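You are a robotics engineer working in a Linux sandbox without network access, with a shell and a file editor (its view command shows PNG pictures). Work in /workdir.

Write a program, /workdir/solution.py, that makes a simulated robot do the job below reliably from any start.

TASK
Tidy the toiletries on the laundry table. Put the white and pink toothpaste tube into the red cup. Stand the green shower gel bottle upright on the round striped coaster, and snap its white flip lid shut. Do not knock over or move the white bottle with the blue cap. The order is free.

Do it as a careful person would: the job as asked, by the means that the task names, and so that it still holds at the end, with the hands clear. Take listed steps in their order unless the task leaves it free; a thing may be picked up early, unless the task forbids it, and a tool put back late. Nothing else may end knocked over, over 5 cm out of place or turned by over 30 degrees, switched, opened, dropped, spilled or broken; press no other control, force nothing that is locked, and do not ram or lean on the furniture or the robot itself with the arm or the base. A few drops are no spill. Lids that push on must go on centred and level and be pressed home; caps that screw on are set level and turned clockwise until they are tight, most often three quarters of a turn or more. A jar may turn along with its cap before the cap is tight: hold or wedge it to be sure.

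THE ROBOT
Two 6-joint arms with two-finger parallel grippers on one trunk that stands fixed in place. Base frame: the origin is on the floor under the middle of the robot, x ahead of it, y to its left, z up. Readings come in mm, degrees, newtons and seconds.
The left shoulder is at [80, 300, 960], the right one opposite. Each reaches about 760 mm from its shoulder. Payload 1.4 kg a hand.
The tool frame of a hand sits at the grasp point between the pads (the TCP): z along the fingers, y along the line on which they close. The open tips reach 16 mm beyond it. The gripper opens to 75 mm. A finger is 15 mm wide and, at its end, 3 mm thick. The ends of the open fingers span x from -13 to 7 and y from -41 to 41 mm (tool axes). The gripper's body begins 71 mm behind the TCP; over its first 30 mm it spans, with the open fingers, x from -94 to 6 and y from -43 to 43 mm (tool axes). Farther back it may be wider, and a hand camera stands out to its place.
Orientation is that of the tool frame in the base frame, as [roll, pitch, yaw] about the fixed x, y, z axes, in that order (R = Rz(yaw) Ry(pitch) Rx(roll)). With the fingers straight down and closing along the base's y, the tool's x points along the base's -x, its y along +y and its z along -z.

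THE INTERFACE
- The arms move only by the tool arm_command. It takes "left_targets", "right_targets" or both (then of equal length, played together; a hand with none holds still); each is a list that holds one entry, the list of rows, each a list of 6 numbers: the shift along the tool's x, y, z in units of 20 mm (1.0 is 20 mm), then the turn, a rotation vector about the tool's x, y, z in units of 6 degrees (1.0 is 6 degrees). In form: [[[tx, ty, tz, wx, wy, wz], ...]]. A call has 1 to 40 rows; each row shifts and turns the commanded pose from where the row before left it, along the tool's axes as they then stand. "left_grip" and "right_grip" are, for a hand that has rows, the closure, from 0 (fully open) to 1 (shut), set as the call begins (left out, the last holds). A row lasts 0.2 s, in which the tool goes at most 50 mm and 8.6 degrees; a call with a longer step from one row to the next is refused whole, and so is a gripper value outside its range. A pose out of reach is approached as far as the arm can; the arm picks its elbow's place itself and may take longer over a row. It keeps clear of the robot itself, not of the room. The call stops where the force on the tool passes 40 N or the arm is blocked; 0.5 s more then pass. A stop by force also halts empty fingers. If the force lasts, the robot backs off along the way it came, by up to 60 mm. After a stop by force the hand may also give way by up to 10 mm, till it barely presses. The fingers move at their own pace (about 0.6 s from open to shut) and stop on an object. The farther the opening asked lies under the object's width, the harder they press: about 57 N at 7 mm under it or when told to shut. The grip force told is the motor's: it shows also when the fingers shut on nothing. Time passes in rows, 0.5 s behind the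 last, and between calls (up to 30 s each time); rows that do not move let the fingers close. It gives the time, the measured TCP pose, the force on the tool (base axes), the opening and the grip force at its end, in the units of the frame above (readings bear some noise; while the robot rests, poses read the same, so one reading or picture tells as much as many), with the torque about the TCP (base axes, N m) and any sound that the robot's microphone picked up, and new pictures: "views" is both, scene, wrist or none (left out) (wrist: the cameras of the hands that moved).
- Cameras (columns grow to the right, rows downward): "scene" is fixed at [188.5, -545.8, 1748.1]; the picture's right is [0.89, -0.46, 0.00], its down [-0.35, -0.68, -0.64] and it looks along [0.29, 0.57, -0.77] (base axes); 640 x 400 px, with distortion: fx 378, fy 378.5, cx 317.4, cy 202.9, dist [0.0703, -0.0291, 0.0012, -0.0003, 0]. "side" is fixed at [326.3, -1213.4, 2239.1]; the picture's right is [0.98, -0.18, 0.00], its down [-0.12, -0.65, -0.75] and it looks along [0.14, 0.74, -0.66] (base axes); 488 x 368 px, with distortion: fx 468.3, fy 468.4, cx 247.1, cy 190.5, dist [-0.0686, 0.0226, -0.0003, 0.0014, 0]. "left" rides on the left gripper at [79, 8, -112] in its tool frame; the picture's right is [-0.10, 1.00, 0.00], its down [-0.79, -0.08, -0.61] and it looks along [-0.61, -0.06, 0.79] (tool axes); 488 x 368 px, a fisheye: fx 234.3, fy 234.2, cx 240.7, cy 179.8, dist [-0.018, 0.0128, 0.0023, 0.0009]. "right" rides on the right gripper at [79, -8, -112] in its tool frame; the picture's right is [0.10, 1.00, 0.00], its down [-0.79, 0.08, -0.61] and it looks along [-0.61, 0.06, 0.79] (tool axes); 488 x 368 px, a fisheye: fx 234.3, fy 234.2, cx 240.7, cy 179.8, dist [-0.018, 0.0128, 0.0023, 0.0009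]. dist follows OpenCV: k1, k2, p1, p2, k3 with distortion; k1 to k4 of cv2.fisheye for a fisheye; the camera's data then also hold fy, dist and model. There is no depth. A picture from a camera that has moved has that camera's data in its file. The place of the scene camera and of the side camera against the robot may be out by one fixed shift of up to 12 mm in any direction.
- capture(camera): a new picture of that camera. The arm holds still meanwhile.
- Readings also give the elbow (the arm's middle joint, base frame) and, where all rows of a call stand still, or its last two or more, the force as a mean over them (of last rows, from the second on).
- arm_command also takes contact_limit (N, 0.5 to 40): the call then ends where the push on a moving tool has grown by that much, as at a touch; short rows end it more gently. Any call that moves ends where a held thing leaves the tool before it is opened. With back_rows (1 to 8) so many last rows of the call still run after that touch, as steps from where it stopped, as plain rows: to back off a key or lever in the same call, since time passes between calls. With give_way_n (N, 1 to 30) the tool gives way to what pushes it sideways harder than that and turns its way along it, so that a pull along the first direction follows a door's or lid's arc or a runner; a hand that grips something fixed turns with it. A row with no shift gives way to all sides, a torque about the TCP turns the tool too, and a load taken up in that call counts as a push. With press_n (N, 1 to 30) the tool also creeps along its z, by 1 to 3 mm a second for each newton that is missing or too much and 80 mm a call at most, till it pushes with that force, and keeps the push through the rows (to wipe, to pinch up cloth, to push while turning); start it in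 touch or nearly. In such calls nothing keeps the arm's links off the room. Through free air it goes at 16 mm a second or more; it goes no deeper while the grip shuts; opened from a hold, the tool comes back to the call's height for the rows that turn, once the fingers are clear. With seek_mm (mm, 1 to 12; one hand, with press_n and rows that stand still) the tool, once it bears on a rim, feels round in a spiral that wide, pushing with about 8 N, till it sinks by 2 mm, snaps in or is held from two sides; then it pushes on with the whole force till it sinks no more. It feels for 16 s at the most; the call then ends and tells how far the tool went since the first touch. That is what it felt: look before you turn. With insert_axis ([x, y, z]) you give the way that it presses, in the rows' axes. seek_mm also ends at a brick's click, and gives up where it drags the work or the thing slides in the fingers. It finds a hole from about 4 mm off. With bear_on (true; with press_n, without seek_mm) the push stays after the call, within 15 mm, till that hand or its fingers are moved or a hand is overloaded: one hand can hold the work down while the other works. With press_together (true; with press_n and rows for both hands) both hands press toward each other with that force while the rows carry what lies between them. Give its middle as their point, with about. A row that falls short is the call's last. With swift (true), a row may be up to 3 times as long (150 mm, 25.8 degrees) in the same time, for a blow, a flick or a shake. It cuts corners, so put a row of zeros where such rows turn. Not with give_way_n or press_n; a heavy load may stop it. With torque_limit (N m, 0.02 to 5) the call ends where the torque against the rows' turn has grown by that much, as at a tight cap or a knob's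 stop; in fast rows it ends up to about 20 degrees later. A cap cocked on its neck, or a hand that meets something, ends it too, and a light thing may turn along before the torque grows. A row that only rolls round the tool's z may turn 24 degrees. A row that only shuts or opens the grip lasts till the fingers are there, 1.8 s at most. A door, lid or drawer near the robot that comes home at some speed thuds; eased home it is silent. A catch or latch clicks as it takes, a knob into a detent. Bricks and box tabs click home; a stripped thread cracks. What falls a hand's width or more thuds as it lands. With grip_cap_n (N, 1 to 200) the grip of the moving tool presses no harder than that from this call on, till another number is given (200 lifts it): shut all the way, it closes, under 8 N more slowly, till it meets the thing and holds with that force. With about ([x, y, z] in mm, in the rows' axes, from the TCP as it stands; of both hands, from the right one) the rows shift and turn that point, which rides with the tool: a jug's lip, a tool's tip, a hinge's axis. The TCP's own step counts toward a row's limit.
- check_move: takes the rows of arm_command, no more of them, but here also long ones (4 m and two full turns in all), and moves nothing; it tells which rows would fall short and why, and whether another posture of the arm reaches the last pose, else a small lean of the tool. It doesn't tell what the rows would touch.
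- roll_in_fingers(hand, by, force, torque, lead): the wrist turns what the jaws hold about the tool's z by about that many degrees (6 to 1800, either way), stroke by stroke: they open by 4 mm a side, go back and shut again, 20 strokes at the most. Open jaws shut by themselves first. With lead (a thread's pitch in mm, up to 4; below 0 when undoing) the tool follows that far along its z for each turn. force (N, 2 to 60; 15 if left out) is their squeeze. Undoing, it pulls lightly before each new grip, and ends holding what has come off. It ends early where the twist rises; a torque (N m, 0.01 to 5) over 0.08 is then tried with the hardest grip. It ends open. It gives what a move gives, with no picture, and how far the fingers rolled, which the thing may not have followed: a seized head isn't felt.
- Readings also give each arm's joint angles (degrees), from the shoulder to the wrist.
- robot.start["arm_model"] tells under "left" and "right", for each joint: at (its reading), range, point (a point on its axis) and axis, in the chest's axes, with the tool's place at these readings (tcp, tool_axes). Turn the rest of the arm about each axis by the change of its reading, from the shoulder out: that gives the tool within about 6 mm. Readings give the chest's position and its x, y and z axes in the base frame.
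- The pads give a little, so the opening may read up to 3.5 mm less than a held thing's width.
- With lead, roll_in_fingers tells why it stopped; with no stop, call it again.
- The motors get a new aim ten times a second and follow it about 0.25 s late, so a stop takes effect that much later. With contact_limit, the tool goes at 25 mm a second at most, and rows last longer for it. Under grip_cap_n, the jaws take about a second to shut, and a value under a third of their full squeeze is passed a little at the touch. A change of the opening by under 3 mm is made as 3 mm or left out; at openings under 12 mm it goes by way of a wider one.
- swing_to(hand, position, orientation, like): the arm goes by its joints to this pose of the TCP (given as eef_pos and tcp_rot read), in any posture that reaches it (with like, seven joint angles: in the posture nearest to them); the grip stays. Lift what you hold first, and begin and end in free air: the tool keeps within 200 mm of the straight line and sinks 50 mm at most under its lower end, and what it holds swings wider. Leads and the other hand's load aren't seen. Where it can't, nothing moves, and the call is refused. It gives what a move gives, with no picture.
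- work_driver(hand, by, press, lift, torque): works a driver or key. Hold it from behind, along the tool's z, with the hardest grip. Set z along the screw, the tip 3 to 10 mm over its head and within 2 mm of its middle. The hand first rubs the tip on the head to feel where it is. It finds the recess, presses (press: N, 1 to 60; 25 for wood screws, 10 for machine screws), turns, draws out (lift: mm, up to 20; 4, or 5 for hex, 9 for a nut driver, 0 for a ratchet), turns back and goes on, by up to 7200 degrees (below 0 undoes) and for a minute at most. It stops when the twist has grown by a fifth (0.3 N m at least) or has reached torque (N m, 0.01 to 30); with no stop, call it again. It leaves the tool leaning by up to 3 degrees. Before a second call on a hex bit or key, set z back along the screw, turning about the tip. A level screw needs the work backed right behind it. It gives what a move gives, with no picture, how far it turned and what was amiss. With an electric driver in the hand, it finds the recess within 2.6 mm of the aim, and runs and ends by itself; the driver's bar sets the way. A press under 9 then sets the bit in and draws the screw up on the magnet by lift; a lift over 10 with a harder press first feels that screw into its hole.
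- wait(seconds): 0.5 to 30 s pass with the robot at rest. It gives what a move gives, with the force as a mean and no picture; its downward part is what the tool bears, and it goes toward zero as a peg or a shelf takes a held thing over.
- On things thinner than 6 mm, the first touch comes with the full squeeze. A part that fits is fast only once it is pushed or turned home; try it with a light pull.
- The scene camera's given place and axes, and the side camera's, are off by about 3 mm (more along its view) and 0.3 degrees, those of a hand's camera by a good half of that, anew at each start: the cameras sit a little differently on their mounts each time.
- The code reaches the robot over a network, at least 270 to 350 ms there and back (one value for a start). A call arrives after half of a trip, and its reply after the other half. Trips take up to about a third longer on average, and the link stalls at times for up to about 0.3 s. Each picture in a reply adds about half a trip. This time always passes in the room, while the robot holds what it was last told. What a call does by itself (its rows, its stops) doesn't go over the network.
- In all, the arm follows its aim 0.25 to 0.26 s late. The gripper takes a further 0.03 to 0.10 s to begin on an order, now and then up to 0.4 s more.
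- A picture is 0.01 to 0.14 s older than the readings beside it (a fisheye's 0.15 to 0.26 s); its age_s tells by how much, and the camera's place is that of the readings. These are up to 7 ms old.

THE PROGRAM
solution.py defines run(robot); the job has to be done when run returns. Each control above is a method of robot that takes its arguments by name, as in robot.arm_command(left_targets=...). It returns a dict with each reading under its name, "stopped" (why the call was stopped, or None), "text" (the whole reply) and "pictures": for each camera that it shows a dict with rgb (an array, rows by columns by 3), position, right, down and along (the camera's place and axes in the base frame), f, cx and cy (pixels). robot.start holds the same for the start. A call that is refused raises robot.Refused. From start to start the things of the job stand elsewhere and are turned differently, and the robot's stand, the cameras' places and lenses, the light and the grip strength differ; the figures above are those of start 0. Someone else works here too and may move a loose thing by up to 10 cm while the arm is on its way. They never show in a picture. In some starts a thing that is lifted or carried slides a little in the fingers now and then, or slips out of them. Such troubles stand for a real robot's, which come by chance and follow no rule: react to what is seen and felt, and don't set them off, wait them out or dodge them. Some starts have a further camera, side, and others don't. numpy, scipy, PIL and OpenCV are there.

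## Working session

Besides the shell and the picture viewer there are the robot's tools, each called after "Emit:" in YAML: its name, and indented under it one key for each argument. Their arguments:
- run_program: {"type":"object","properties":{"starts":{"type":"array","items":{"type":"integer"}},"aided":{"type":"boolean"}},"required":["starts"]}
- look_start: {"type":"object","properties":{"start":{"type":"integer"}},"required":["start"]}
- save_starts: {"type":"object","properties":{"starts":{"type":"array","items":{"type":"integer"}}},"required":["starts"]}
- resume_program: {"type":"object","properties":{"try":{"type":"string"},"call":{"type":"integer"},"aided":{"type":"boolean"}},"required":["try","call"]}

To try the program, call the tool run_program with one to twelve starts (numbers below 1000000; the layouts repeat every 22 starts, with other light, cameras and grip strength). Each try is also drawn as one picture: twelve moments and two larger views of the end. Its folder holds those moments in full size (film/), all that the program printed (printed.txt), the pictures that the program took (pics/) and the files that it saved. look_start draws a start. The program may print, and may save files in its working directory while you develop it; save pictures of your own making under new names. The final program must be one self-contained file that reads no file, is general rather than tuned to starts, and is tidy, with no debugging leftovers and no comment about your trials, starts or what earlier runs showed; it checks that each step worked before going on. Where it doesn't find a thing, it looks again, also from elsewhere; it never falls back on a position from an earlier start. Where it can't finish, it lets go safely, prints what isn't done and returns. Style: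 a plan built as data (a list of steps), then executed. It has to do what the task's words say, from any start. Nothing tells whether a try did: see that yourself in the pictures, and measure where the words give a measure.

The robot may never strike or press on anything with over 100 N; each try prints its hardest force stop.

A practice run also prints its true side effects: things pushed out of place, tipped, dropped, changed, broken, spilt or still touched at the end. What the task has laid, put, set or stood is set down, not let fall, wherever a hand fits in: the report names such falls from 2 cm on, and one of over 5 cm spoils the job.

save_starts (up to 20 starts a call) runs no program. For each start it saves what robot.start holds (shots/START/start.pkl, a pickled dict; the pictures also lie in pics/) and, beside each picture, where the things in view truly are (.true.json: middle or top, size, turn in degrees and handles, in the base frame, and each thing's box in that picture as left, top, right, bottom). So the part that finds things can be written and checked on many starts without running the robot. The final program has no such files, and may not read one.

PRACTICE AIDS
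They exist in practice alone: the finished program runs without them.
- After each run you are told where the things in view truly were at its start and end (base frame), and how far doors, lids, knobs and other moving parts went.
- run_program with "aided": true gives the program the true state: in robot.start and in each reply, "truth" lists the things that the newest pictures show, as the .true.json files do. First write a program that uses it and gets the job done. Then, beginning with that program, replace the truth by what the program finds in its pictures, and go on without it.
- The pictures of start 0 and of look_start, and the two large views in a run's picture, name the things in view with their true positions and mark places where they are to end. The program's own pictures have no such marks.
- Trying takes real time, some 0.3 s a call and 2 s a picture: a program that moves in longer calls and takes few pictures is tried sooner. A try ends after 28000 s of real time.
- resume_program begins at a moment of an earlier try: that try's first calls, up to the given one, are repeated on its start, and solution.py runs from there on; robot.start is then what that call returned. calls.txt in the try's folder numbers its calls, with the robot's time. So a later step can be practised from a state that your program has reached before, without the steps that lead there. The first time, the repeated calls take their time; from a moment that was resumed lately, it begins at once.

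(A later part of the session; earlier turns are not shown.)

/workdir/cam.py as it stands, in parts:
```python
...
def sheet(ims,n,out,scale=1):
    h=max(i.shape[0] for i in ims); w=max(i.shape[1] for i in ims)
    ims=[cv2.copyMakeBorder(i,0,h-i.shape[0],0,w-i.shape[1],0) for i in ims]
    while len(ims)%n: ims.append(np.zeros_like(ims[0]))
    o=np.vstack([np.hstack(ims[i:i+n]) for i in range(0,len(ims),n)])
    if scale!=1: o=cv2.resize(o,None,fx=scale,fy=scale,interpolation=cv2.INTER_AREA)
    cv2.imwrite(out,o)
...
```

View /workdir/viz/o.png

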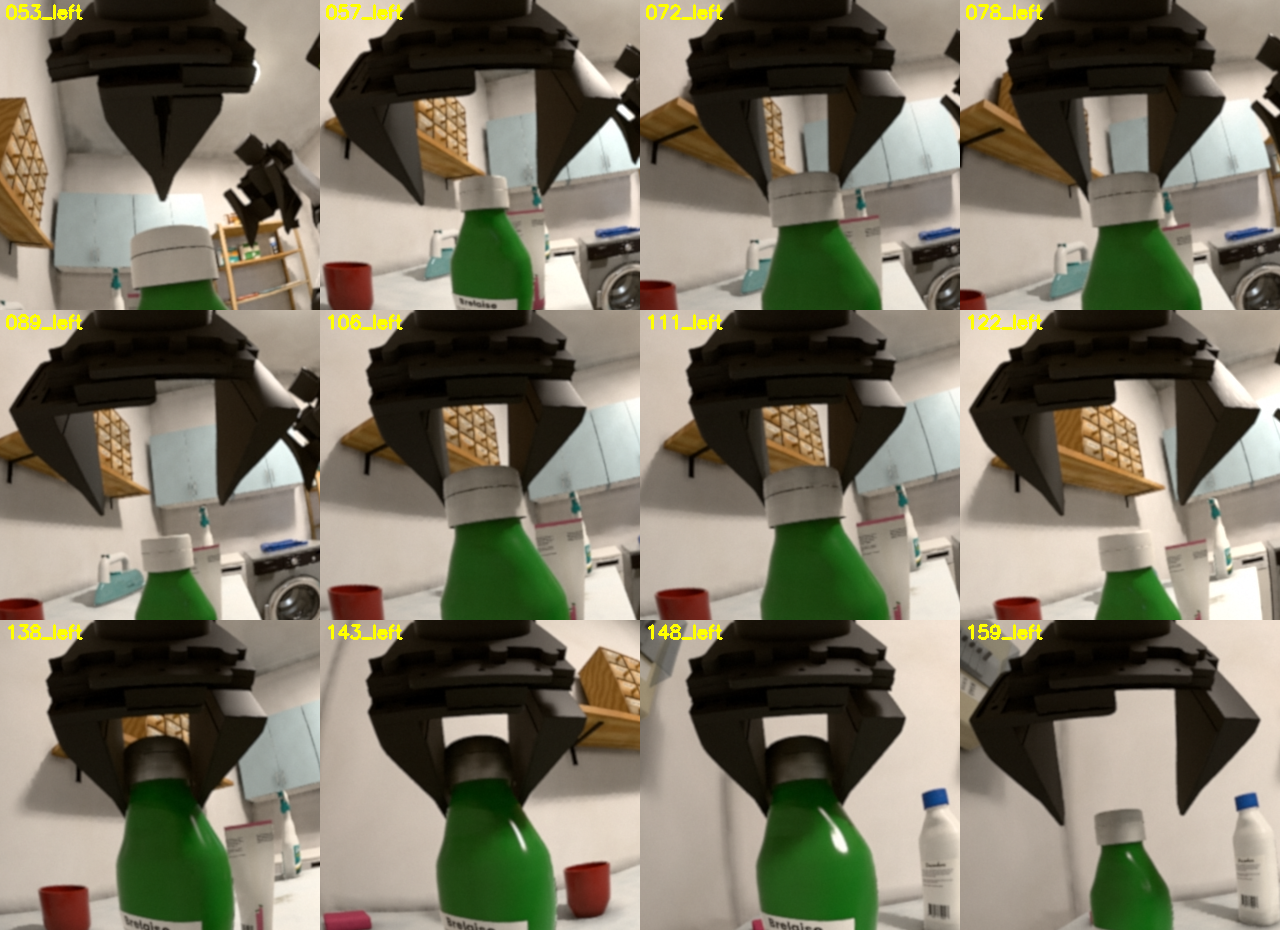

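```bash
cd /workdir; md5sum solution.py
```

```text
7fb9f798a631ed89cae45b0cbf24b32b  solution.py
```

Emit:
run_program:
  starts: [234,235,236,237,238,239,240,241,242,243]

```text
start 234: the program ran to its end; ended at 185 s after 121 calls; force stops 0; side effects: none; picture: runs/042_start234/film.png
truly, at the start (base frame, mm): toothpaste tube middle [539.0, 21.0, 982.0], turned -83.0 degrees; glazed cup middle [691.0, 123.0, 945.0], turned 79.0 degrees; shower gel bottle middle [565.0, 302.0, 988.0], turned 113.0 degrees; beaded coaster middle [690.0, 330.0, 904.0], turned 88.0 degrees; shower gel bottle flip lid middle [550.0, 296.0, 1097.0], turned to 70.0 degrees (shut 0.0, open 150.0); cream cleaner middle [854.0, 178.0, 1003.0], turned -177.0 degrees; laundry table right drawer middle [566.0, -373.0, 798.0], slid to 0.0 (shut 0.0, open 270.0); laundry table left drawer middle [566.0, 132.0, 798.0], slid to 0.0 (shut 0.0, open 270.0); spray bottle middle [500.0, -640.0, 1035.0], turned -90.0 degrees; spray bottle trigger middle [500.0, -603.0, 1125.0], turned to -0.0 degrees (shut 0.0, open 20.0)
truly, at the end (base frame, mm): toothpaste tube middle [689.0, 124.0, 987.0], turned -6.0 degrees; glazed cup middle [691.0, 123.0, 945.0], turned 79.0 degrees; shower gel bottle middle [689.0, 331.0, 996.0], turned 93.0 degrees; beaded coaster middle [690.0, 330.0, 904.0], turned 88.0 degrees; shower gel bottle flip lid middle [689.0, 331.0, 1088.0], turned to -0.0 degrees (shut 0.0, open 150.0); cream cleaner middle [854.0, 178.0, 1003.0], turned -177.0 degrees; fuse box main breaker middle [364.0, 450.0, 1381.0], turned to 28.0 degrees (shut -28.0, open 28.0); fuse box lights breaker middle [390.0, 455.0, 1379.0], turned to 28.0 degrees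 (shut -28.0, open 28.0); fuse box sockets breaker middle [408.0, 455.0, 1379.0], turned to 28.0 degrees (shut -28.0, open 28.0); fuse box cover middle [480.0, 434.0, 1357.0], turned to -0.0 degrees (shut 0.0, open 100.0); spray bottle trigger middle [500.0, -603.0, 1125.0], turned to -0.0 degrees (shut 0.0, open 20.0)
truly, parts that move: shower gel bottle flip lid turns from 0 (shut) to 150 (open) degrees: 70 at the start, -0 to 70 on the way, -0 at the end; laundry table right drawer slides from 0 (shut) to 270 (open) mm: 0 at the start, 0 to 0 on the way, 0 at the end; laundry table left drawer slides from 0 (shut) to 270 (open) mm: 0 at the start, 0 to 0 on the way, 0 at the end; spray bottle trigger turns from 0 (shut) to 20 (open) degrees: -0 at the start, -0 to -0 on the way, -0 at the end; fuse box main breaker turns from -28 (shut) to 28 (open) degrees: 28 at the start, 28 to 28 on the way, 28 at the end; fuse box lights breaker turns from -28 (shut) to 28 (open) degrees: 28 at the start, 28 to 28 on the way, 28 at the end; fuse box sockets breaker turns from -28 (shut) to 28 (open) degrees: 28 at the start, 28 to 28 on the way, 28 at the end; fuse box cover turns from 0 (shut) to 100 (open) degrees: -0 at the start, -0 to -0 on the way, -0 at the end
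All done.

start 235: the program ran to its end; ended at 202 s after 125 calls; force stops 0; side effects: none; picture: runs/042_start235/film.png
truly, at the start (base frame, mm): toothpaste tube middle [431.0, -101.0, 982.0], turned -81.0 degrees; glazed cup middle [720.0, -67.0, 945.0], turned -28.0 degrees; shower gel bottle middle [512.0, 34.0, 988.0], turned -79.0 degrees; beaded coaster middle [598.0, 328.0, 904.0], turned -13.0 degrees; shower gel bottle flip lid middle [528.0, 37.0, 1097.0], turned to 70.0 degrees (shut 0.0, open 150.0); cream cleaner middle [856.0, 179.0, 1003.0], turned 68.0 degrees; spray bottle middle [400.0, -540.0, 1035.0], turned -90.0 degrees; spray bottle trigger middle [400.0, -503.0, 1125.0], turned to -0.0 degrees (shut 0.0, open 20.0); laundry table left drawer middle [466.0, 232.0, 798.0], slid to 0.0 (shut 0.0, open 270.0); laundry table right drawer middle [466.0, -273.0, 798.0], slid to 0.0 (shut 0.0, open 270.0); fuse box cover middle [380.0, 534.0, 1357.0], turned to -0.0 degrees (shut 0.0, open 100.0)
truly, at the end (base frame, mm): toothpaste tube middle [727.0, -70.0, 987.0], turned -28.0 degrees; glazed cup middle [720.0, -67.0, 945.0], turned -28.0 degrees; shower gel bottle middle [595.0, 327.0, 996.0], turned -33.0 degrees; beaded coaster middle [598.0, 328.0, 904.0], turned -13.0 degrees; shower gel bottle flip lid middle [595.0, 327.0, 1088.0], turned to -0.0 degrees (shut 0.0, open 150.0); cream cleaner middle [856.0, 179.0, 1003.0], turned 68.0 degrees; spray bottle trigger middle [400.0, -503.0, 1125.0], turned to -0.0 degrees (shut 0.0, open 20.0); spray bottle middle [400.0, -540.0, 1035.0], turned -90.0 degrees; laundry table right drawer middle [466.0, -273.0, 798.0], slid to 0.0 (shut 0.0, open 270.0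); fuse box cover middle [380.0, 534.0, 1357.0], turned to -0.0 degrees (shut 0.0, open 100.0); laundry table left drawer middle [466.0, 232.0, 798.0], slid to 0.0 (shut 0.0, open 270.0)
truly, parts that move: shower gel bottle flip lid turns from 0 (shut) to 150 (open) degrees: 70 at the start, -0 to 70 on the way, -0 at the end; spray bottle trigger turns from 0 (shut) to 20 (open) degrees: -0 at the start, -0 to -0 on the way, -0 at the end; laundry table left drawer slides from 0 (shut) to 270 (open) mm: 0 at the start, 0 to 0 on the way, 0 at the end; laundry table right drawer slides from 0 (shut) to 270 (open) mm: 0 at the start, 0 to 0 on the way, 0 at the end; fuse box cover turns from 0 (shut) to 100 (open) degrees: -0 at the start, -0 to -0 on the way, -0 at the end; cream cleaner flip lid turns from 0 (shut) to 150 (open) degrees: -0 at the start, -0 to -0 on the way, -0 at the end; fuse box oven breaker turns from -28 (shut) to 28 (open) degrees: 28 at the start, 28 to 28 on the way, 28 at the end; iron heat dial turns from 0 (shut) to 270 (open) degrees: 0 at the start, 0 to 0 on the way, 0 at the end
All done.

start 236: the program ran to its end; ended at 195 s after 132 calls; force stops 0; side effects: none; picture: runs/042_start236/film.png
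truly, at the start (base frame, mm): toothpaste tube middle [642.0, -237.0, 982.0], turned -131.0 degrees; glazed cup middle [728.0, -61.0, 945.0], turned 85.0 degrees; shower gel bottle middle [465.0, 38.0, 988.0], turned -53.0 degrees; beaded coaster middle [598.0, 185.0, 904.0], turned 26.0 degrees; shower gel bottle flip lid middle [478.0, 48.0, 1097.0], turned to 70.0 degrees (shut 0.0, open 150.0); cream cleaner middle [852.0, -32.0, 1003.0], turned -36.0 degrees; laundry table right drawer middle [566.0, -473.0, 798.0], slid to 0.0 (shut 0.0, open 270.0); laundry table left drawer middle [566.0, 32.0, 798.0], slid to 0.0 (shut 0.0, open 270.0)
truly, at the end (base frame, mm): toothpaste tube middle [734.0, -55.0, 988.0], turned -161.0 degrees; glazed cup middle [728.0, -61.0, 945.0], turned 85.0 degrees; shower gel bottle middle [595.0, 184.0, 996.0], turned 40.0 degrees; beaded coaster middle [598.0, 185.0, 904.0], turned 26.0 degrees; shower gel bottle flip lid middle [595.0, 184.0, 1088.0], turned to -0.0 degrees (shut 0.0, open 150.0); cream cleaner middle [852.0, -32.0, 1003.0], turned -36.0 degrees; fuse box main breaker middle [364.0, 350.0, 1381.0], turned to 28.0 degrees (shut -28.0, open 28.0); fuse box lights breaker middle [390.0, 355.0, 1379.0], turned to 28.0 degrees (shut -28.0, open 28.0); fuse box sockets breaker middle [408.0, 355.0, 1379.0], turned to 28.0 degrees (shut -28.0, open 28.0); fuse box cover middle [480.0, 334.0, 1357.0], turned to -0.0 degrees (shut 0.0, open 100.0); fuse box oven breaker middle [570.0, 355.0, 1379.0], turned to 28.0 degrees (shut -28.0, open 28.0)
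truly, parts that move: shower gel bottle flip lid turns from 0 (shut) to 150 (open) degrees: 70 at the start, -0 to 70 on the way, -0 at the end; laundry table right drawer slides from 0 (shut) to 270 (open) mm: 0 at the start, 0 to 0 on the way, 0 at the end; laundry table left drawer slides from 0 (shut) to 270 (open) mm: 0 at the start, 0 to 0 on the way, 0 at the end; fuse box main breaker turns from -28 (shut) to 28 (open) degrees: 28 at the start, 28 to 28 on the way, 28 at the end; fuse box cover turns from 0 (shut) to 100 (open) degrees: -0 at the start, -0 to -0 on the way, -0 at the end; fuse box lights breaker turns from -28 (shut) to 28 (open) degrees: 28 at the start, 28 to 28 on the way, 28 at the end; fuse box sockets breaker turns from -28 (shut) to 28 (open) degrees: 28 at the start, 28 to 28 on the way, 28 at the end; fuse box oven breaker turns from -28 (shut) to 28 (open) degrees: 28 at the start, 28 to 28 on the way, 28 at the end
All done.

start 237: the program ran to its end; ended at 202 s after 129 calls; force stops 0; side effects: none; picture: runs/042_start237/film.png
truly, at the start (base frame, mm): toothpaste tube middle [539.0, -380.0, 982.0], turned 33.0 degrees; glazed cup middle [604.0, -117.0, 945.0], turned -63.0 degrees; shower gel bottle middle [490.0, -37.0, 988.0], turned 122.0 degrees; beaded coaster middle [525.0, 214.0, 904.0], turned 179.0 degrees; shower gel bottle flip lid middle [476.0, -46.0, 1097.0], turned to 70.0 degrees (shut 0.0, open 150.0); cream cleaner middle [755.0, 161.0, 1003.0], turned -16.0 degrees; spray bottle middle [500.0, -640.0, 1035.0], turned -90.0 degrees; spray bottle trigger middle [500.0, -603.0, 1125.0], turned to -0.0 degrees (shut 0.0, open 20.0); laundry table left drawer middle [566.0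, 132.0, 798.0], slid to 0.0 (shut 0.0, open 270.0); laundry table right drawer middle [566.0, -373.0, 798.0], slid to 0.0 (shut 0.0, open 270.0)
truly, at the end (base frame, mm): toothpaste tube middle [600.0, -117.0, 987.0], turned 28.0 degrees; glazed cup middle [604.0, -117.0, 945.0], turned -63.0 degrees; shower gel bottle middle [525.0, 215.0, 996.0], turned 167.0 degrees; beaded coaster middle [525.0, 214.0, 904.0], turned 179.0 degrees; shower gel bottle flip lid middle [525.0, 215.0, 1088.0], turned to -0.0 degrees (shut 0.0, open 150.0); cream cleaner middle [755.0, 161.0, 1003.0], turned -16.0 degrees; fuse box main breaker middle [364.0, 450.0, 1381.0], turned to 28.0 degrees (shut -28.0, open 28.0); fuse box lights breaker middle [390.0, 455.0, 1379.0], turned to 28.0 degrees (shut -28.0, open 28.0); fuse box sockets breaker middle [408.0, 455.0, 1379.0], turned to 28.0 degrees (shut -28.0, open 28.0); fuse box cover middle [480.0, 434.0, 1357.0], turned to -0.0 degrees (shut 0.0, open 100.0); spray bottle trigger middle [500.0, -603.0, 1125.0], turned to -0.0 degrees (shut 0.0, open 20.0)
truly, parts that move: shower gel bottle flip lid turns from 0 (shut) to 150 (open) degrees: 70 at the start, -0 to 70 on the way, -0 at the end; spray bottle trigger turns from 0 (shut) to 20 (open) degrees: -0 at the start, -0 to -0 on the way, -0 at the end; laundry table left drawer slides from 0 (shut) to 270 (open) mm: 0 at the start, 0 to 0 on the way, 0 at the end; laundry table right drawer slides from 0 (shut) to 270 (open) mm: 0 at the start, 0 to 0 on the way, 0 at the end; fuse box cover turns from 0 (shut) to 100 (open) degrees: -0 at the start, -0 to -0 on the way, -0 at the end; fuse box main breaker turns from -28 (shut) to 28 (open) degrees: 28 at the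 start, 28 to 28 on the way, 28 at the end; fuse box lights breaker turns from -28 (shut) to 28 (open) degrees: 28 at the start, 28 to 28 on the way, 28 at the end; fuse box sockets breaker turns from -28 (shut) to 28 (open) degrees: 28 at the start, 28 to 28 on the way, 28 at the end
All done.

start 238: the program ran to its end; ended at 190 s after 123 calls; force stops 0; side effects: none; picture: runs/042_start238/film.png
truly, at the start (base frame, mm): toothpaste tube middle [689.0, -314.0, 982.0], turned 22.0 degrees; glazed cup middle [726.0, -153.0, 945.0], turned 100.0 degrees; shower gel bottle middle [516.0, 41.0, 988.0], turned -11.0 degrees; beaded coaster middle [726.0, 73.0, 904.0], turned -39.0 degrees; shower gel bottle flip lid middle [519.0, 57.0, 1097.0], turned to 70.0 degrees (shut 0.0, open 150.0); cream cleaner middle [867.0, -102.0, 1003.0], turned -62.0 degrees; laundry table right drawer middle [566.0, -423.0, 798.0], slid to 0.0 (shut 0.0, open 270.0); laundry table left drawer middle [566.0, 82.0, 798.0], slid to 0.0 (shut 0.0, open 270.0)
truly, at the end (base frame, mm): toothpaste tube middle [728.0, -150.0, 987.0], turned 3.0 degrees; glazed cup middle [726.0, -153.0, 945.0], turned 100.0 degrees; shower gel bottle middle [724.0, 72.0, 996.0], turned 33.0 degrees; beaded coaster middle [726.0, 73.0, 904.0], turned -39.0 degrees; shower gel bottle flip lid middle [724.0, 72.0, 1088.0], turned to -0.0 degrees (shut 0.0, open 150.0); cream cleaner middle [867.0, -102.0, 1003.0], turned -62.0 degrees; fuse box main breaker middle [364.0, 400.0, 1381.0], turned to 28.0 degrees (shut -28.0, open 28.0); fuse box lights breaker middle [390.0, 405.0, 1379.0], turned to 28.0 degrees (shut -28.0, open 28.0); fuse box sockets breaker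 middle [408.0, 405.0, 1379.0], turned to 28.0 degrees (shut -28.0, open 28.0); fuse box cover middle [480.0, 384.0, 1357.0], turned to -0.0 degrees (shut 0.0, open 100.0); fuse box oven breaker middle [570.0, 405.0, 1379.0], turned to 28.0 degrees (shut -28.0, open 28.0)
truly, parts that move: shower gel bottle flip lid turns from 0 (shut) to 150 (open) degrees: 70 at the start, -0 to 70 on the way, -0 at the end; laundry table right drawer slides from 0 (shut) to 270 (open) mm: 0 at the start, 0 to 0 on the way, 0 at the end; laundry table left drawer slides from 0 (shut) to 270 (open) mm: 0 at the start, 0 to 0 on the way, 0 at the end; fuse box main breaker turns from -28 (shut) to 28 (open) degrees: 28 at the start, 28 to 28 on the way, 28 at the end; fuse box cover turns from 0 (shut) to 100 (open) degrees: -0 at the start, -0 to -0 on the way, -0 at the end; fuse box lights breaker turns from -28 (shut) to 28 (open) degrees: 28 at the start, 28 to 28 on the way, 28 at the end; fuse box sockets breaker turns from -28 (shut) to 28 (open) degrees: 28 at the start, 28 to 28 on the way, 28 at the end; fuse box oven breaker turns from -28 (shut) to 28 (open) degrees: 28 at the start, 28 to 28 on the way, 28 at the end
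All done.

start 239: the program ran to its end; ended at 187 s after 125 calls; force stops 0; side effects: none; picture: runs/042_start239/film.png
truly, at the start (base frame, mm): toothpaste tube middle [561.0, -277.0, 982.0], turned 36.0 degrees; glazed cup middle [778.0, -106.0, 945.0], turned 6.0 degrees; shower gel bottle middle [512.0, 50.0, 988.0], turned 125.0 degrees; beaded coaster middle [690.0, 243.0, 904.0], turned -144.0 degrees; shower gel bottle flip lid middle [499.0, 41.0, 1097.0], turned to 70.0 degrees (shut 0.0, open 150.0); cream cleaner middle [876.0, 127.0, 1003.0], turned 101.0 degrees; laundry table right drawer middle [566.0, -273.0, 798.0], slid to 0.0 (shut 0.0, open 270.0); laundry table left drawer middle [566.0, 232.0, 798.0], slid to 0.0 (shut 0.0, open 270.0); spray bottle middle [500.0, -540.0, 1035.0], turned -90.0 degrees; spray bottle trigger middle [500.0, -503.0, 1125.0], turned to -0.0 degrees (shut 0.0, open 20.0)
truly, at the end (base frame, mm): toothpaste tube middle [785.0, -101.0, 987.0], turned -7.0 degrees; glazed cup middle [778.0, -106.0, 945.0], turned 6.0 degrees; shower gel bottle middle [686.0, 245.0, 996.0], turned 116.0 degrees; beaded coaster middle [690.0, 243.0, 904.0], turned -144.0 degrees; shower gel bottle flip lid middle [686.0, 245.0, 1088.0], turned to -0.0 degrees (shut 0.0, open 150.0); cream cleaner middle [876.0, 127.0, 1003.0], turned 101.0 degrees; spray bottle trigger middle [500.0, -503.0, 1125.0], turned to -0.0 degrees (shut 0.0, open 20.0); spray bottle middle [500.0, -540.0, 1035.0], turned -90.0 degrees; fuse box main breaker middle [364.0, 550.0, 1381.0], turned to 28.0 degrees (shut -28.0, open 28.0); fuse box cover middle [480.0, 534.0, 1357.0], turned to -0.0 degrees (shut 0.0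, open 100.0)
truly, parts that move: shower gel bottle flip lid turns from 0 (shut) to 150 (open) degrees: 70 at the start, -0 to 70 on the way, -0 at the end; laundry table right drawer slides from 0 (shut) to 270 (open) mm: 0 at the start, 0 to 0 on the way, 0 at the end; laundry table left drawer slides from 0 (shut) to 270 (open) mm: 0 at the start, 0 to 0 on the way, 0 at the end; spray bottle trigger turns from 0 (shut) to 20 (open) degrees: -0 at the start, -0 to -0 on the way, -0 at the end; fuse box cover turns from 0 (shut) to 100 (open) degrees: -0 at the start, -0 to -0 on the way, -0 at the end; fuse box main breaker turns from -28 (shut) to 28 (open) degrees: 28 at the start, 28 to 28 on the way, 28 at the end; cream cleaner flip lid turns from 0 (shut) to 150 (open) degrees: -0 at the start, -0 to -0 on the way, -0 at the end; fuse box oven breaker turns from -28 (shut) to 28 (open) degrees: 28 at the start, 28 to 28 on the way, 28 at the end
All done.

start 240: the program ran to its end; ended at 192 s after 124 calls; force stops 0; side effects: none; picture: runs/042_start240/film.png
truly, at the start (base frame, mm): toothpaste tube middle [631.0, -149.0, 982.0], turned 137.0 degrees; glazed cup middle [716.0, -37.0, 945.0], turned -88.0 degrees; shower gel bottle middle [492.0, 69.0, 988.0], turned 9.0 degrees; beaded coaster middle [530.0, 252.0, 904.0], turned 22.0 degrees; shower gel bottle flip lid middle [489.0, 85.0, 1097.0], turned to 70.0 degrees (shut 0.0, open 150.0); cream cleaner middle [741.0, 223.0, 1003.0], turned -171.0 degrees; spray bottle trigger middle [400.0, -603.0, 1125.0], turned to -0.0 degrees (shut 0.0, open 20.0); spray bottle middle [400.0, -640.0, 1035.0], turned -90.0 degrees; laundry table left drawer middle [466.0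, 132.0, 798.0], slid to 0.0 (shut 0.0, open 270.0); laundry table right drawer middle [466.0, -373.0, 798.0], slid to 0.0 (shut 0.0, open 270.0); fuse box cover middle [380.0, 434.0, 1357.0], turned to -0.0 degrees (shut 0.0, open 100.0); fuse box main breaker middle [264.0, 450.0, 1381.0], turned to 28.0 degrees (shut -28.0, open 28.0); cream cleaner flip lid middle [741.0, 223.0, 1110.0], turned to -0.0 degrees (shut 0.0, open 150.0)
truly, at the end (base frame, mm): toothpaste tube middle [719.0, -36.0, 987.0], turned -158.0 degrees; glazed cup middle [716.0, -37.0, 945.0], turned -88.0 degrees; shower gel bottle middle [528.0, 252.0, 996.0], turned 3.0 degrees; beaded coaster middle [530.0, 252.0, 904.0], turned 22.0 degrees; shower gel bottle flip lid middle [528.0, 251.0, 1088.0], turned to -0.0 degrees (shut 0.0, open 150.0); cream cleaner middle [741.0, 223.0, 1003.0], turned -171.0 degrees; fuse box cover middle [380.0, 434.0, 1357.0], turned to -0.0 degrees (shut 0.0, open 100.0); fuse box main breaker middle [264.0, 450.0, 1381.0], turned to 28.0 degrees (shut -28.0, open 28.0); spray bottle trigger middle [400.0, -603.0, 1125.0], turned to -0.0 degrees (shut 0.0, open 20.0); fuse box oven breaker middle [470.0, 455.0, 1379.0], turned to 28.0 degrees (shut -28.0, open 28.0); laundry table left drawer middle [466.0, 132.0, 798.0], slid to 0.0 (shut 0.0, open 270.0); laundry table right drawer middle [466.0, -373.0, 798.0], slid to 0.0 (shut 0.0, open 270.0); spray bottle middle [400.0, -640.0, 1035.0], turned -90.0 degrees
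truly, parts that move: shower gel bottle flip lid turns from 0 (shut) to 150 (open) degrees: 70 at the start, -0 to 70 on the way, -0 at the end; spray bottle trigger turns from 0 (shut) to 20 (open) degrees: -0 at the start, -0 to -0 on the way, -0 at the end; laundry table left drawer slides from 0 (shut) to 270 (open) mm: 0 at the start, 0 to 0 on the way, 0 at the end; laundry table right drawer slides from 0 (shut) to 270 (open) mm: 0 at the start, 0 to 0 on the way, 0 at the end; fuse box cover turns from 0 (shut) to 100 (open) degrees: -0 at the start, -0 to -0 on the way, -0 at the end; fuse box main breaker turns from -28 (shut) to 28 (open) degrees: 28 at the start, 28 to 28 on the way, 28 at the end; cream cleaner flip lid turns from 0 (shut) to 150 (open) degrees: -0 at the start, -0 to -0 on the way, -0 at the end; fuse box oven breaker turns from -28 (shut) to 28 (open) degrees: 28 at the start, 28 to 28 on the way, 28 at the end
All done.

start 241: the program ran to its end; ended at 195 s after 125 calls; force stops 0; side effects: none; picture: runs/042_start241/film.png
truly, at the start (base frame, mm): toothpaste tube middle [557.0, -318.0, 982.0], turned 168.0 degrees; glazed cup middle [579.0, -71.0, 945.0], turned -59.0 degrees; shower gel bottle middle [373.0, 245.0, 988.0], turned -155.0 degrees; beaded coaster middle [583.0, 338.0, 904.0], turned 90.0 degrees; shower gel bottle flip lid middle [380.0, 230.0, 1097.0], turned to 70.0 degrees (shut 0.0, open 150.0); cream cleaner middle [899.0, 53.0, 1003.0], turned 159.0 degrees; laundry table right drawer middle [516.0, -423.0, 798.0], slid to 0.0 (shut 0.0, open 270.0); laundry table left drawer middle [516.0, 82.0, 798.0], slid to 0.0 (shut 0.0, open 270.0)
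truly, at the end (base frame, mm): toothpaste tube middle [573.0, -70.0, 987.0], turned -175.0 degrees; glazed cup middle [579.0, -71.0, 945.0], turned -59.0 degrees; shower gel bottle middle [581.0, 337.0, 996.0], turned -119.0 degrees; beaded coaster middle [583.0, 338.0, 904.0], turned 90.0 degrees; shower gel bottle flip lid middle [581.0, 338.0, 1088.0], turned to -0.0 degrees (shut 0.0, open 150.0); cream cleaner middle [899.0, 53.0, 1003.0], turned 159.0 degrees; fuse box main breaker middle [314.0, 400.0, 1381.0], turned to 28.0 degrees (shut -28.0, open 28.0); fuse box lights breaker middle [340.0, 405.0, 1379.0], turned to 28.0 degrees (shut -28.0, open 28.0); fuse box sockets breaker middle [358.0, 405.0, 1379.0], turned to 28.0 degrees (shut -28.0, open 28.0); fuse box cover middle [430.0, 384.0, 1357.0], turned to -0.0 degrees (shut 0.0, open 100.0); fuse box oven breaker middle [520.0, 405.0, 1379.0], turned to 28.0 degrees (shut -28.0, open 28.0); spray bottle trigger middle [450.0, -653.0, 1125.0], turned to -0.0 degrees (shut 0.0, open 20.0)
truly, parts that move: shower gel bottle flip lid turns from 0 (shut) to 150 (open) degrees: 70 at the start, -0 to 70 on the way, -0 at the end; laundry table right drawer slides from 0 (shut) to 270 (open) mm: 0 at the start, 0 to 0 on the way, 0 at the end; laundry table left drawer slides from 0 (shut) to 270 (open) mm: 0 at the start, 0 to 0 on the way, 0 at the end; fuse box main breaker turns from -28 (shut) to 28 (open) degrees: 28 at the start, 28 to 28 on the way, 28 at the end; fuse box cover turns from 0 (shut) to 100 (open) degrees: -0 at the start, -0 to -0 on the way, -0 at the end; fuse box sockets breaker turns from -28 (shut) to 28 (open) degrees: 28 at the start, 28 to 28 on the way, 28 at the end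; fuse box oven breaker turns from -28 (shut) to 28 (open) degrees: 28 at the start, 28 to 28 on the way, 28 at the end; spray bottle trigger turns from 0 (shut) to 20 (open) degrees: -0 at the start, -0 to -0 on the way, -0 at the end
All done.

start 242: the program ran to its end; ended at 196 s after 130 calls; force stops 0; side effects: none; picture: runs/042_start242/film.png
truly, at the start (base frame, mm): toothpaste tube middle [511.0, -172.0, 982.0], turned -32.0 degrees; glazed cup middle [665.0, 116.0, 945.0], turned 91.0 degrees; shower gel bottle middle [479.0, 14.0, 988.0], turned 72.0 degrees; beaded coaster middle [568.0, 329.0, 904.0], turned 100.0 degrees; shower gel bottle flip lid middle [464.0, 19.0, 1097.0], turned to 70.0 degrees (shut 0.0, open 150.0); cream cleaner middle [938.0, 197.0, 1003.0], turned 153.0 degrees; laundry table right drawer middle [566.0, -373.0, 798.0], slid to 0.0 (shut 0.0, open 270.0); laundry table left drawer middle [566.0, 132.0, 798.0], slid to 0.0 (shut 0.0, open 270.0); spray bottle middle [500.0, -640.0, 1035.0], turned -90.0 degrees; spray bottle trigger middle [500.0, -603.0, 1125.0], turned to -0.0 degrees (shut 0.0, open 20.0)
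truly, at the end (base frame, mm): toothpaste tube middle [666.0, 117.0, 987.0], turned -27.0 degrees; glazed cup middle [665.0, 116.0, 945.0], turned 91.0 degrees; shower gel bottle middle [568.0, 330.0, 996.0], turned 84.0 degrees; beaded coaster middle [568.0, 329.0, 904.0], turned 100.0 degrees; shower gel bottle flip lid middle [569.0, 330.0, 1088.0], turned to -0.0 degrees (shut 0.0, open 150.0); cream cleaner middle [938.0, 197.0, 1003.0], turned 153.0 degrees; fuse box main breaker middle [364.0, 450.0, 1381.0], turned to 28.0 degrees (shut -28.0, open 28.0); fuse box lights breaker middle [390.0, 455.0, 1379.0], turned to 28.0 degrees (shut -28.0, open 28.0); fuse box sockets breaker middle [408.0, 455.0, 1379.0], turned to 28.0 degrees (shut -28.0, open 28.0); fuse box cover middle [480.0, 434.0, 1357.0], turned to -0.0 degrees (shut 0.0, open 100.0); spray bottle trigger middle [500.0, -603.0, 1125.0], turned to -0.0 degrees (shut 0.0, open 20.0)
truly, parts that move: shower gel bottle flip lid turns from 0 (shut) to 150 (open) degrees: 70 at the start, -0 to 70 on the way, -0 at the end; laundry table right drawer slides from 0 (shut) to 270 (open) mm: 0 at the start, 0 to 0 on the way, 0 at the end; laundry table left drawer slides from 0 (shut) to 270 (open) mm: 0 at the start, 0 to 0 on the way, 0 at the end; spray bottle trigger turns from 0 (shut) to 20 (open) degrees: -0 at the start, -0 to -0 on the way, -0 at the end; fuse box main breaker turns from -28 (shut) to 28 (open) degrees: 28 at the start, 28 to 28 on the way, 28 at the end; fuse box lights breaker turns from -28 (shut) to 28 (open) degrees: 28 at the start, 28 to 28 on the way, 28 at the end; fuse box cover turns from 0 (shut) to 100 (open) degrees: -0 at the start, -0 to -0 on the way,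 -0 at the end; fuse box sockets breaker turns from -28 (shut) to 28 (open) degrees: 28 at the start, 28 to 28 on the way, 28 at the end
All done.

start 243: the program ran to its end; ended at 184 s after 125 calls; force stops 0; side effects: none; picture: runs/042_start243/film.png
truly, at the start (base frame, mm): toothpaste tube middle [674.0, -72.0, 982.0], turned 103.0 degrees; glazed cup middle [613.0, 58.0, 945.0], turned -27.0 degrees; shower gel bottle middle [473.0, 77.0, 988.0], turned 48.0 degrees; beaded coaster middle [554.0, 329.0, 904.0], turned 37.0 degrees; shower gel bottle flip lid middle [461.0, 88.0, 1097.0], turned to 70.0 degrees (shut 0.0, open 150.0); cream cleaner middle [813.0, 218.0, 1003.0], turned -25.0 degrees; laundry table right drawer middle [566.0, -423.0, 798.0], slid to 0.0 (shut 0.0, open 270.0); laundry table left drawer middle [566.0, 82.0, 798.0], slid to 0.0 (shut 0.0, open 270.0)
truly, at the end (base frame, mm): toothpaste tube middle [610.0, 57.0, 987.0], turned 52.0 degrees; glazed cup middle [613.0, 58.0, 945.0], turned -27.0 degrees; shower gel bottle middle [552.0, 329.0, 996.0], turned 123.0 degrees; beaded coaster middle [554.0, 329.0, 904.0], turned 37.0 degrees; shower gel bottle flip lid middle [553.0, 329.0, 1088.0], turned to -0.0 degrees (shut 0.0, open 150.0); cream cleaner middle [813.0, 218.0, 1003.0], turned -25.0 degrees; fuse box main breaker middle [364.0, 400.0, 1381.0], turned to 28.0 degrees (shut -28.0, open 28.0); fuse box lights breaker middle [390.0, 405.0, 1379.0], turned to 28.0 degrees (shut -28.0, open 28.0); fuse box sockets breaker middle [408.0, 405.0, 1379.0], turned to 28.0 degrees (shut -28.0, open 28.0); fuse box cover middle [480.0, 384.0, 1357.0], turned to -0.0 degrees (shut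 0.0, open 100.0); fuse box oven breaker middle [570.0, 405.0, 1379.0], turned to 28.0 degrees (shut -28.0, open 28.0)
truly, parts that move: shower gel bottle flip lid turns from 0 (shut) to 150 (open) degrees: 70 at the start, -0 to 70 on the way, -0 at the end; laundry table right drawer slides from 0 (shut) to 270 (open) mm: 0 at the start, 0 to 0 on the way, 0 at the end; laundry table left drawer slides from 0 (shut) to 270 (open) mm: 0 at the start, 0 to 0 on the way, 0 at the end; fuse box cover turns from 0 (shut) to 100 (open) degrees: -0 at the start, -0 to -0 on the way, -0 at the end; fuse box lights breaker turns from -28 (shut) to 28 (open) degrees: 28 at the start, 28 to 28 on the way, 28 at the end; fuse box sockets breaker turns from -28 (shut) to 28 (open) degrees: 28 at the start, 28 to 28 on the way, 28 at the end; fuse box oven breaker turns from -28 (shut) to 28 (open) degrees: 28 at the start, 28 to 28 on the way, 28 at the end; fuse box main breaker turns from -28 (shut) to 28 (open) degrees: 28 at the start, 28 to 28 on the way, 28 at the end
All done.
```

```bash
cd /workdir; ls runs/042_start234/film; python3 - <<'E'
from cam import *
import cv2, glob
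ims=[]
for d in sorted(glob.glob('runs/04[12]_start*')):
    f=sorted(glob.glob(d+'/pics/*_scene.png'))[-1]
    im=cv2.resize(cv2.imread(f),(384,240),interpolation=cv2.INTER_AREA); cv2.putText(im,d[-3:],(5,20),0,.7,(0,255,255),2); ims.append(im)
ims+= [0*ims[0]]*2
sheet(ims,4,'viz/ends.png')
ims=[]
for s in (225,):
    fs=sorted(f for f in glob.glob(f'runs/041_start{s}/pics/*.png') if 'left' in f or 'right' in f)[4:-2]
    for f in fs:
        im=cv2.rotate(cv2.imread(f),cv2.ROTATE_180)[20:350,64:424]; im=cv2.resize(im,(216,198),interpolation=cv2.INTER_AREA); cv2.putText(im,f.split('/')[-1][:-4],(5,16),0,.5,(0,255,255),2); ims.append(im)
ims+=[0*ims[0]]*(-len(ims)%6)
sheet(ims,6,'viz/o.png')
E
for d in runs/04[12]_*; do cmp -s $d/solution.py solution.py && echo -n "same "; done; echo; cat runs/04[12]_*/printed.txt | sort | uniq -c
```

```text
00_0s.png
01_17s.png
02_28s.png
03_40s.png
04_57s.png
05_79s.png
06_95s.png
07_113s.png
08_125s.png
09_150s.png
10_168s.png
11_185s.png
same same same same same same same same same same same same same same same same same same same same same same 
     22 All done.
      1 put the toothpaste tube into the cup: the tube has slipped out of the fingers
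      1 while carrying the tube: the left arm stopped: stopped in row 6 (left hand): the held thing left the tool; the commanded pose is now the measured one
```

View /workdir/viz/ends.png

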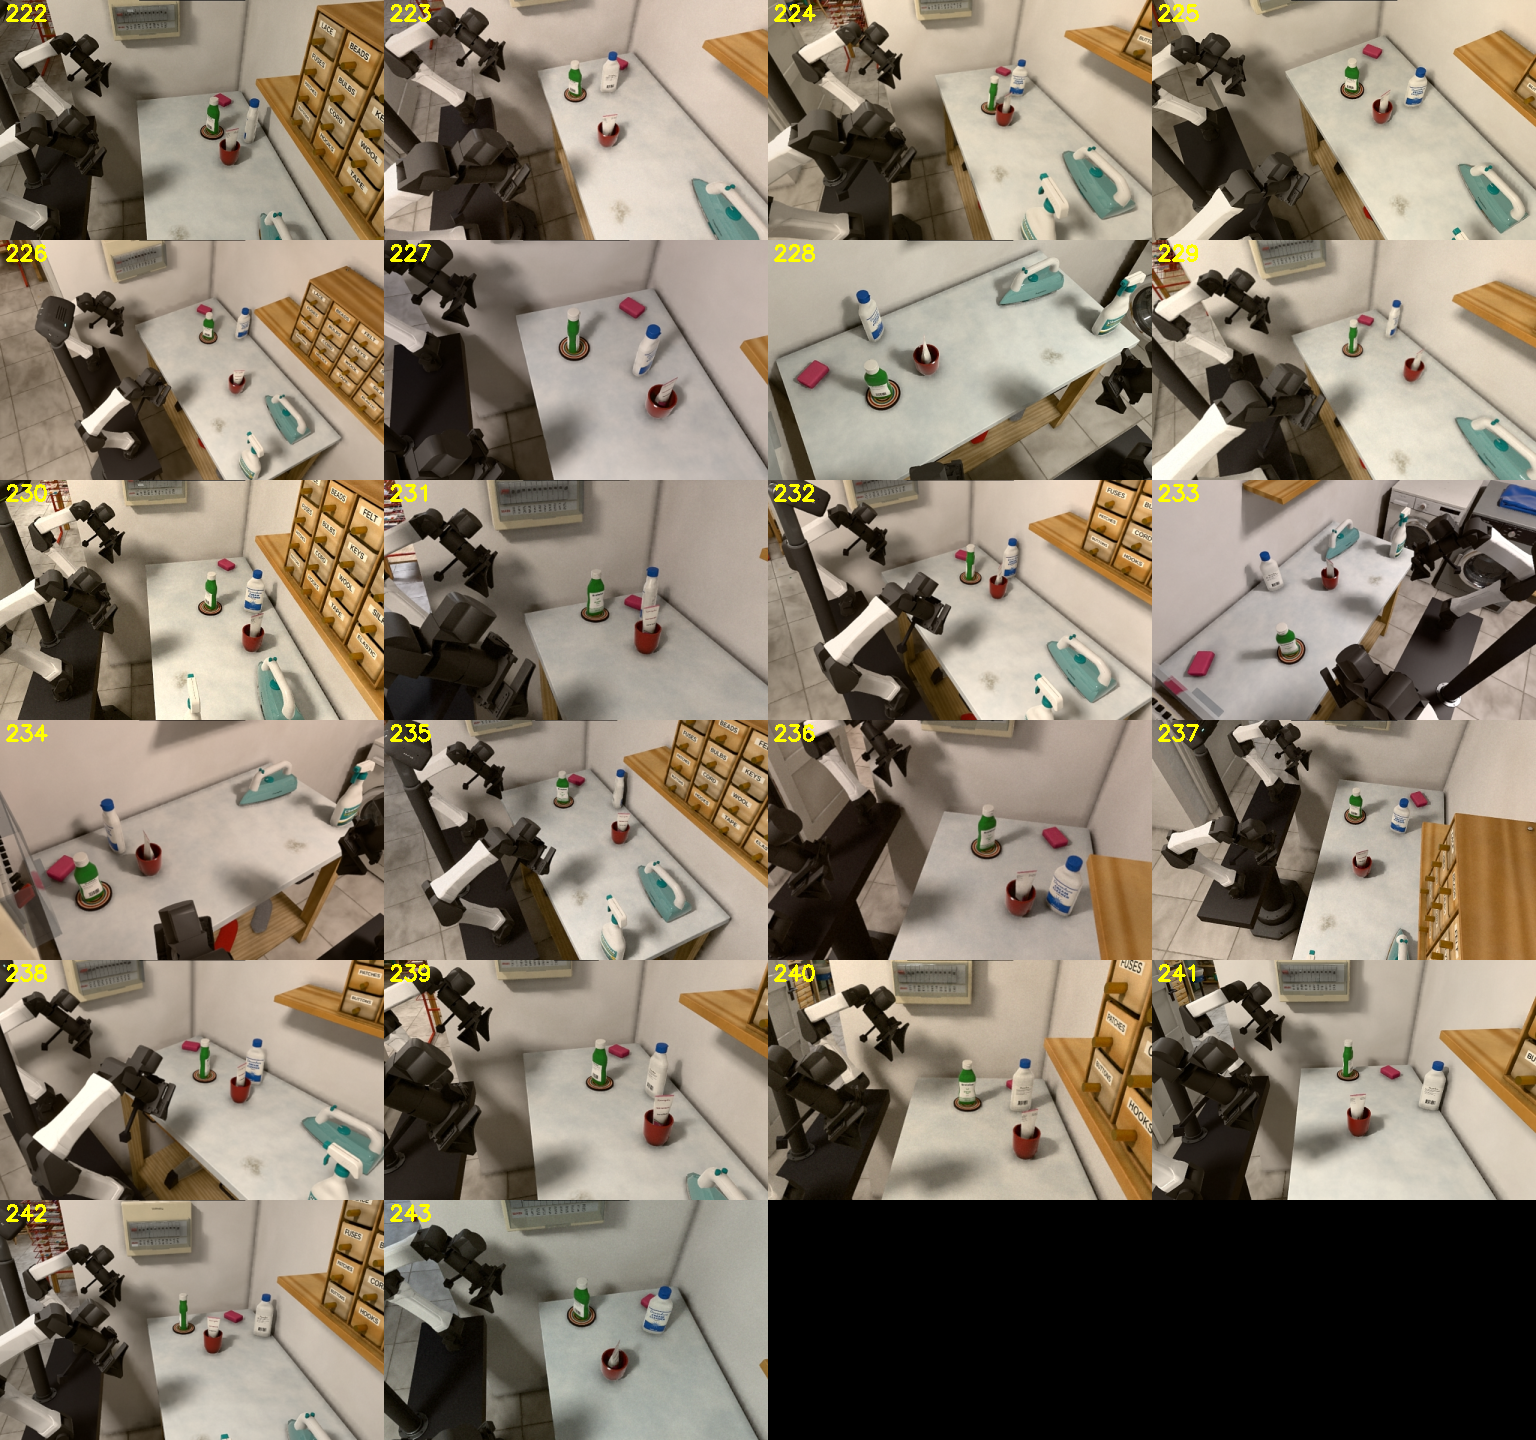

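View /workdir/viz/o.png

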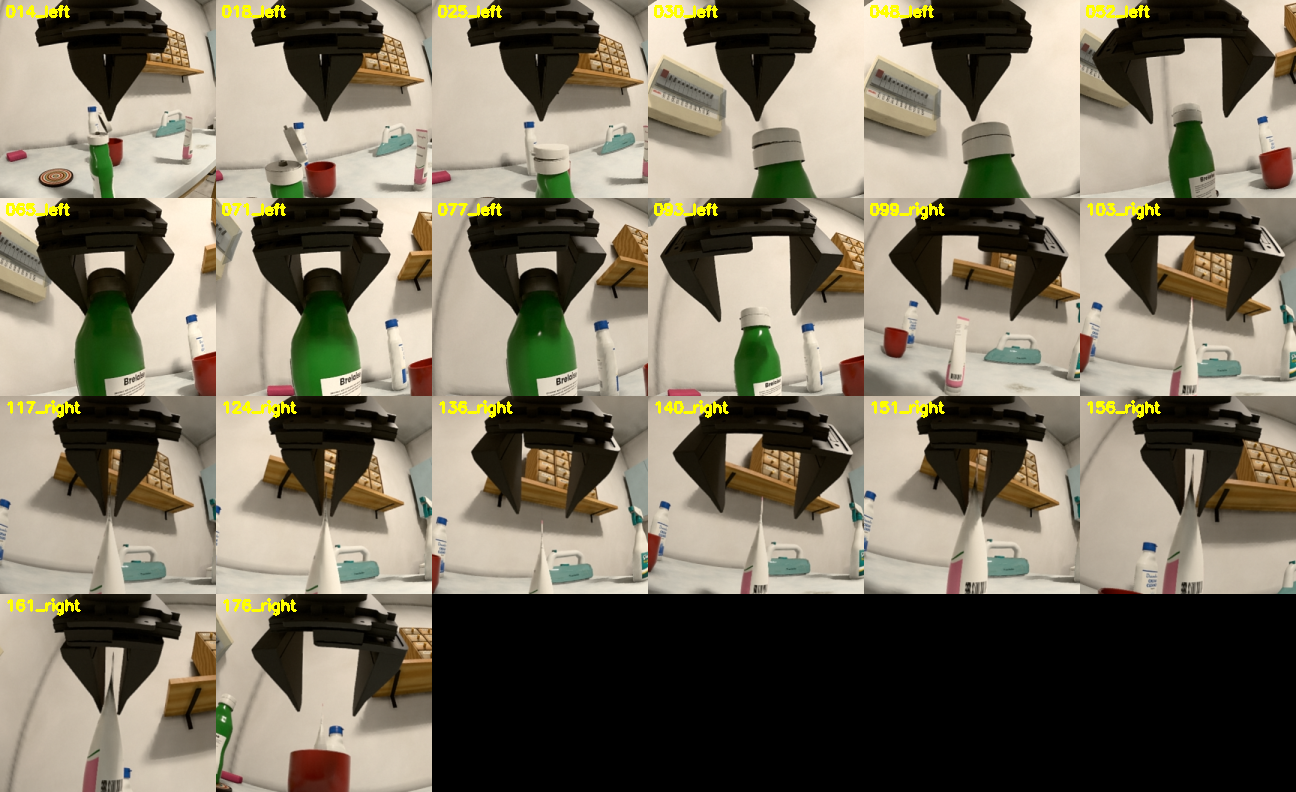

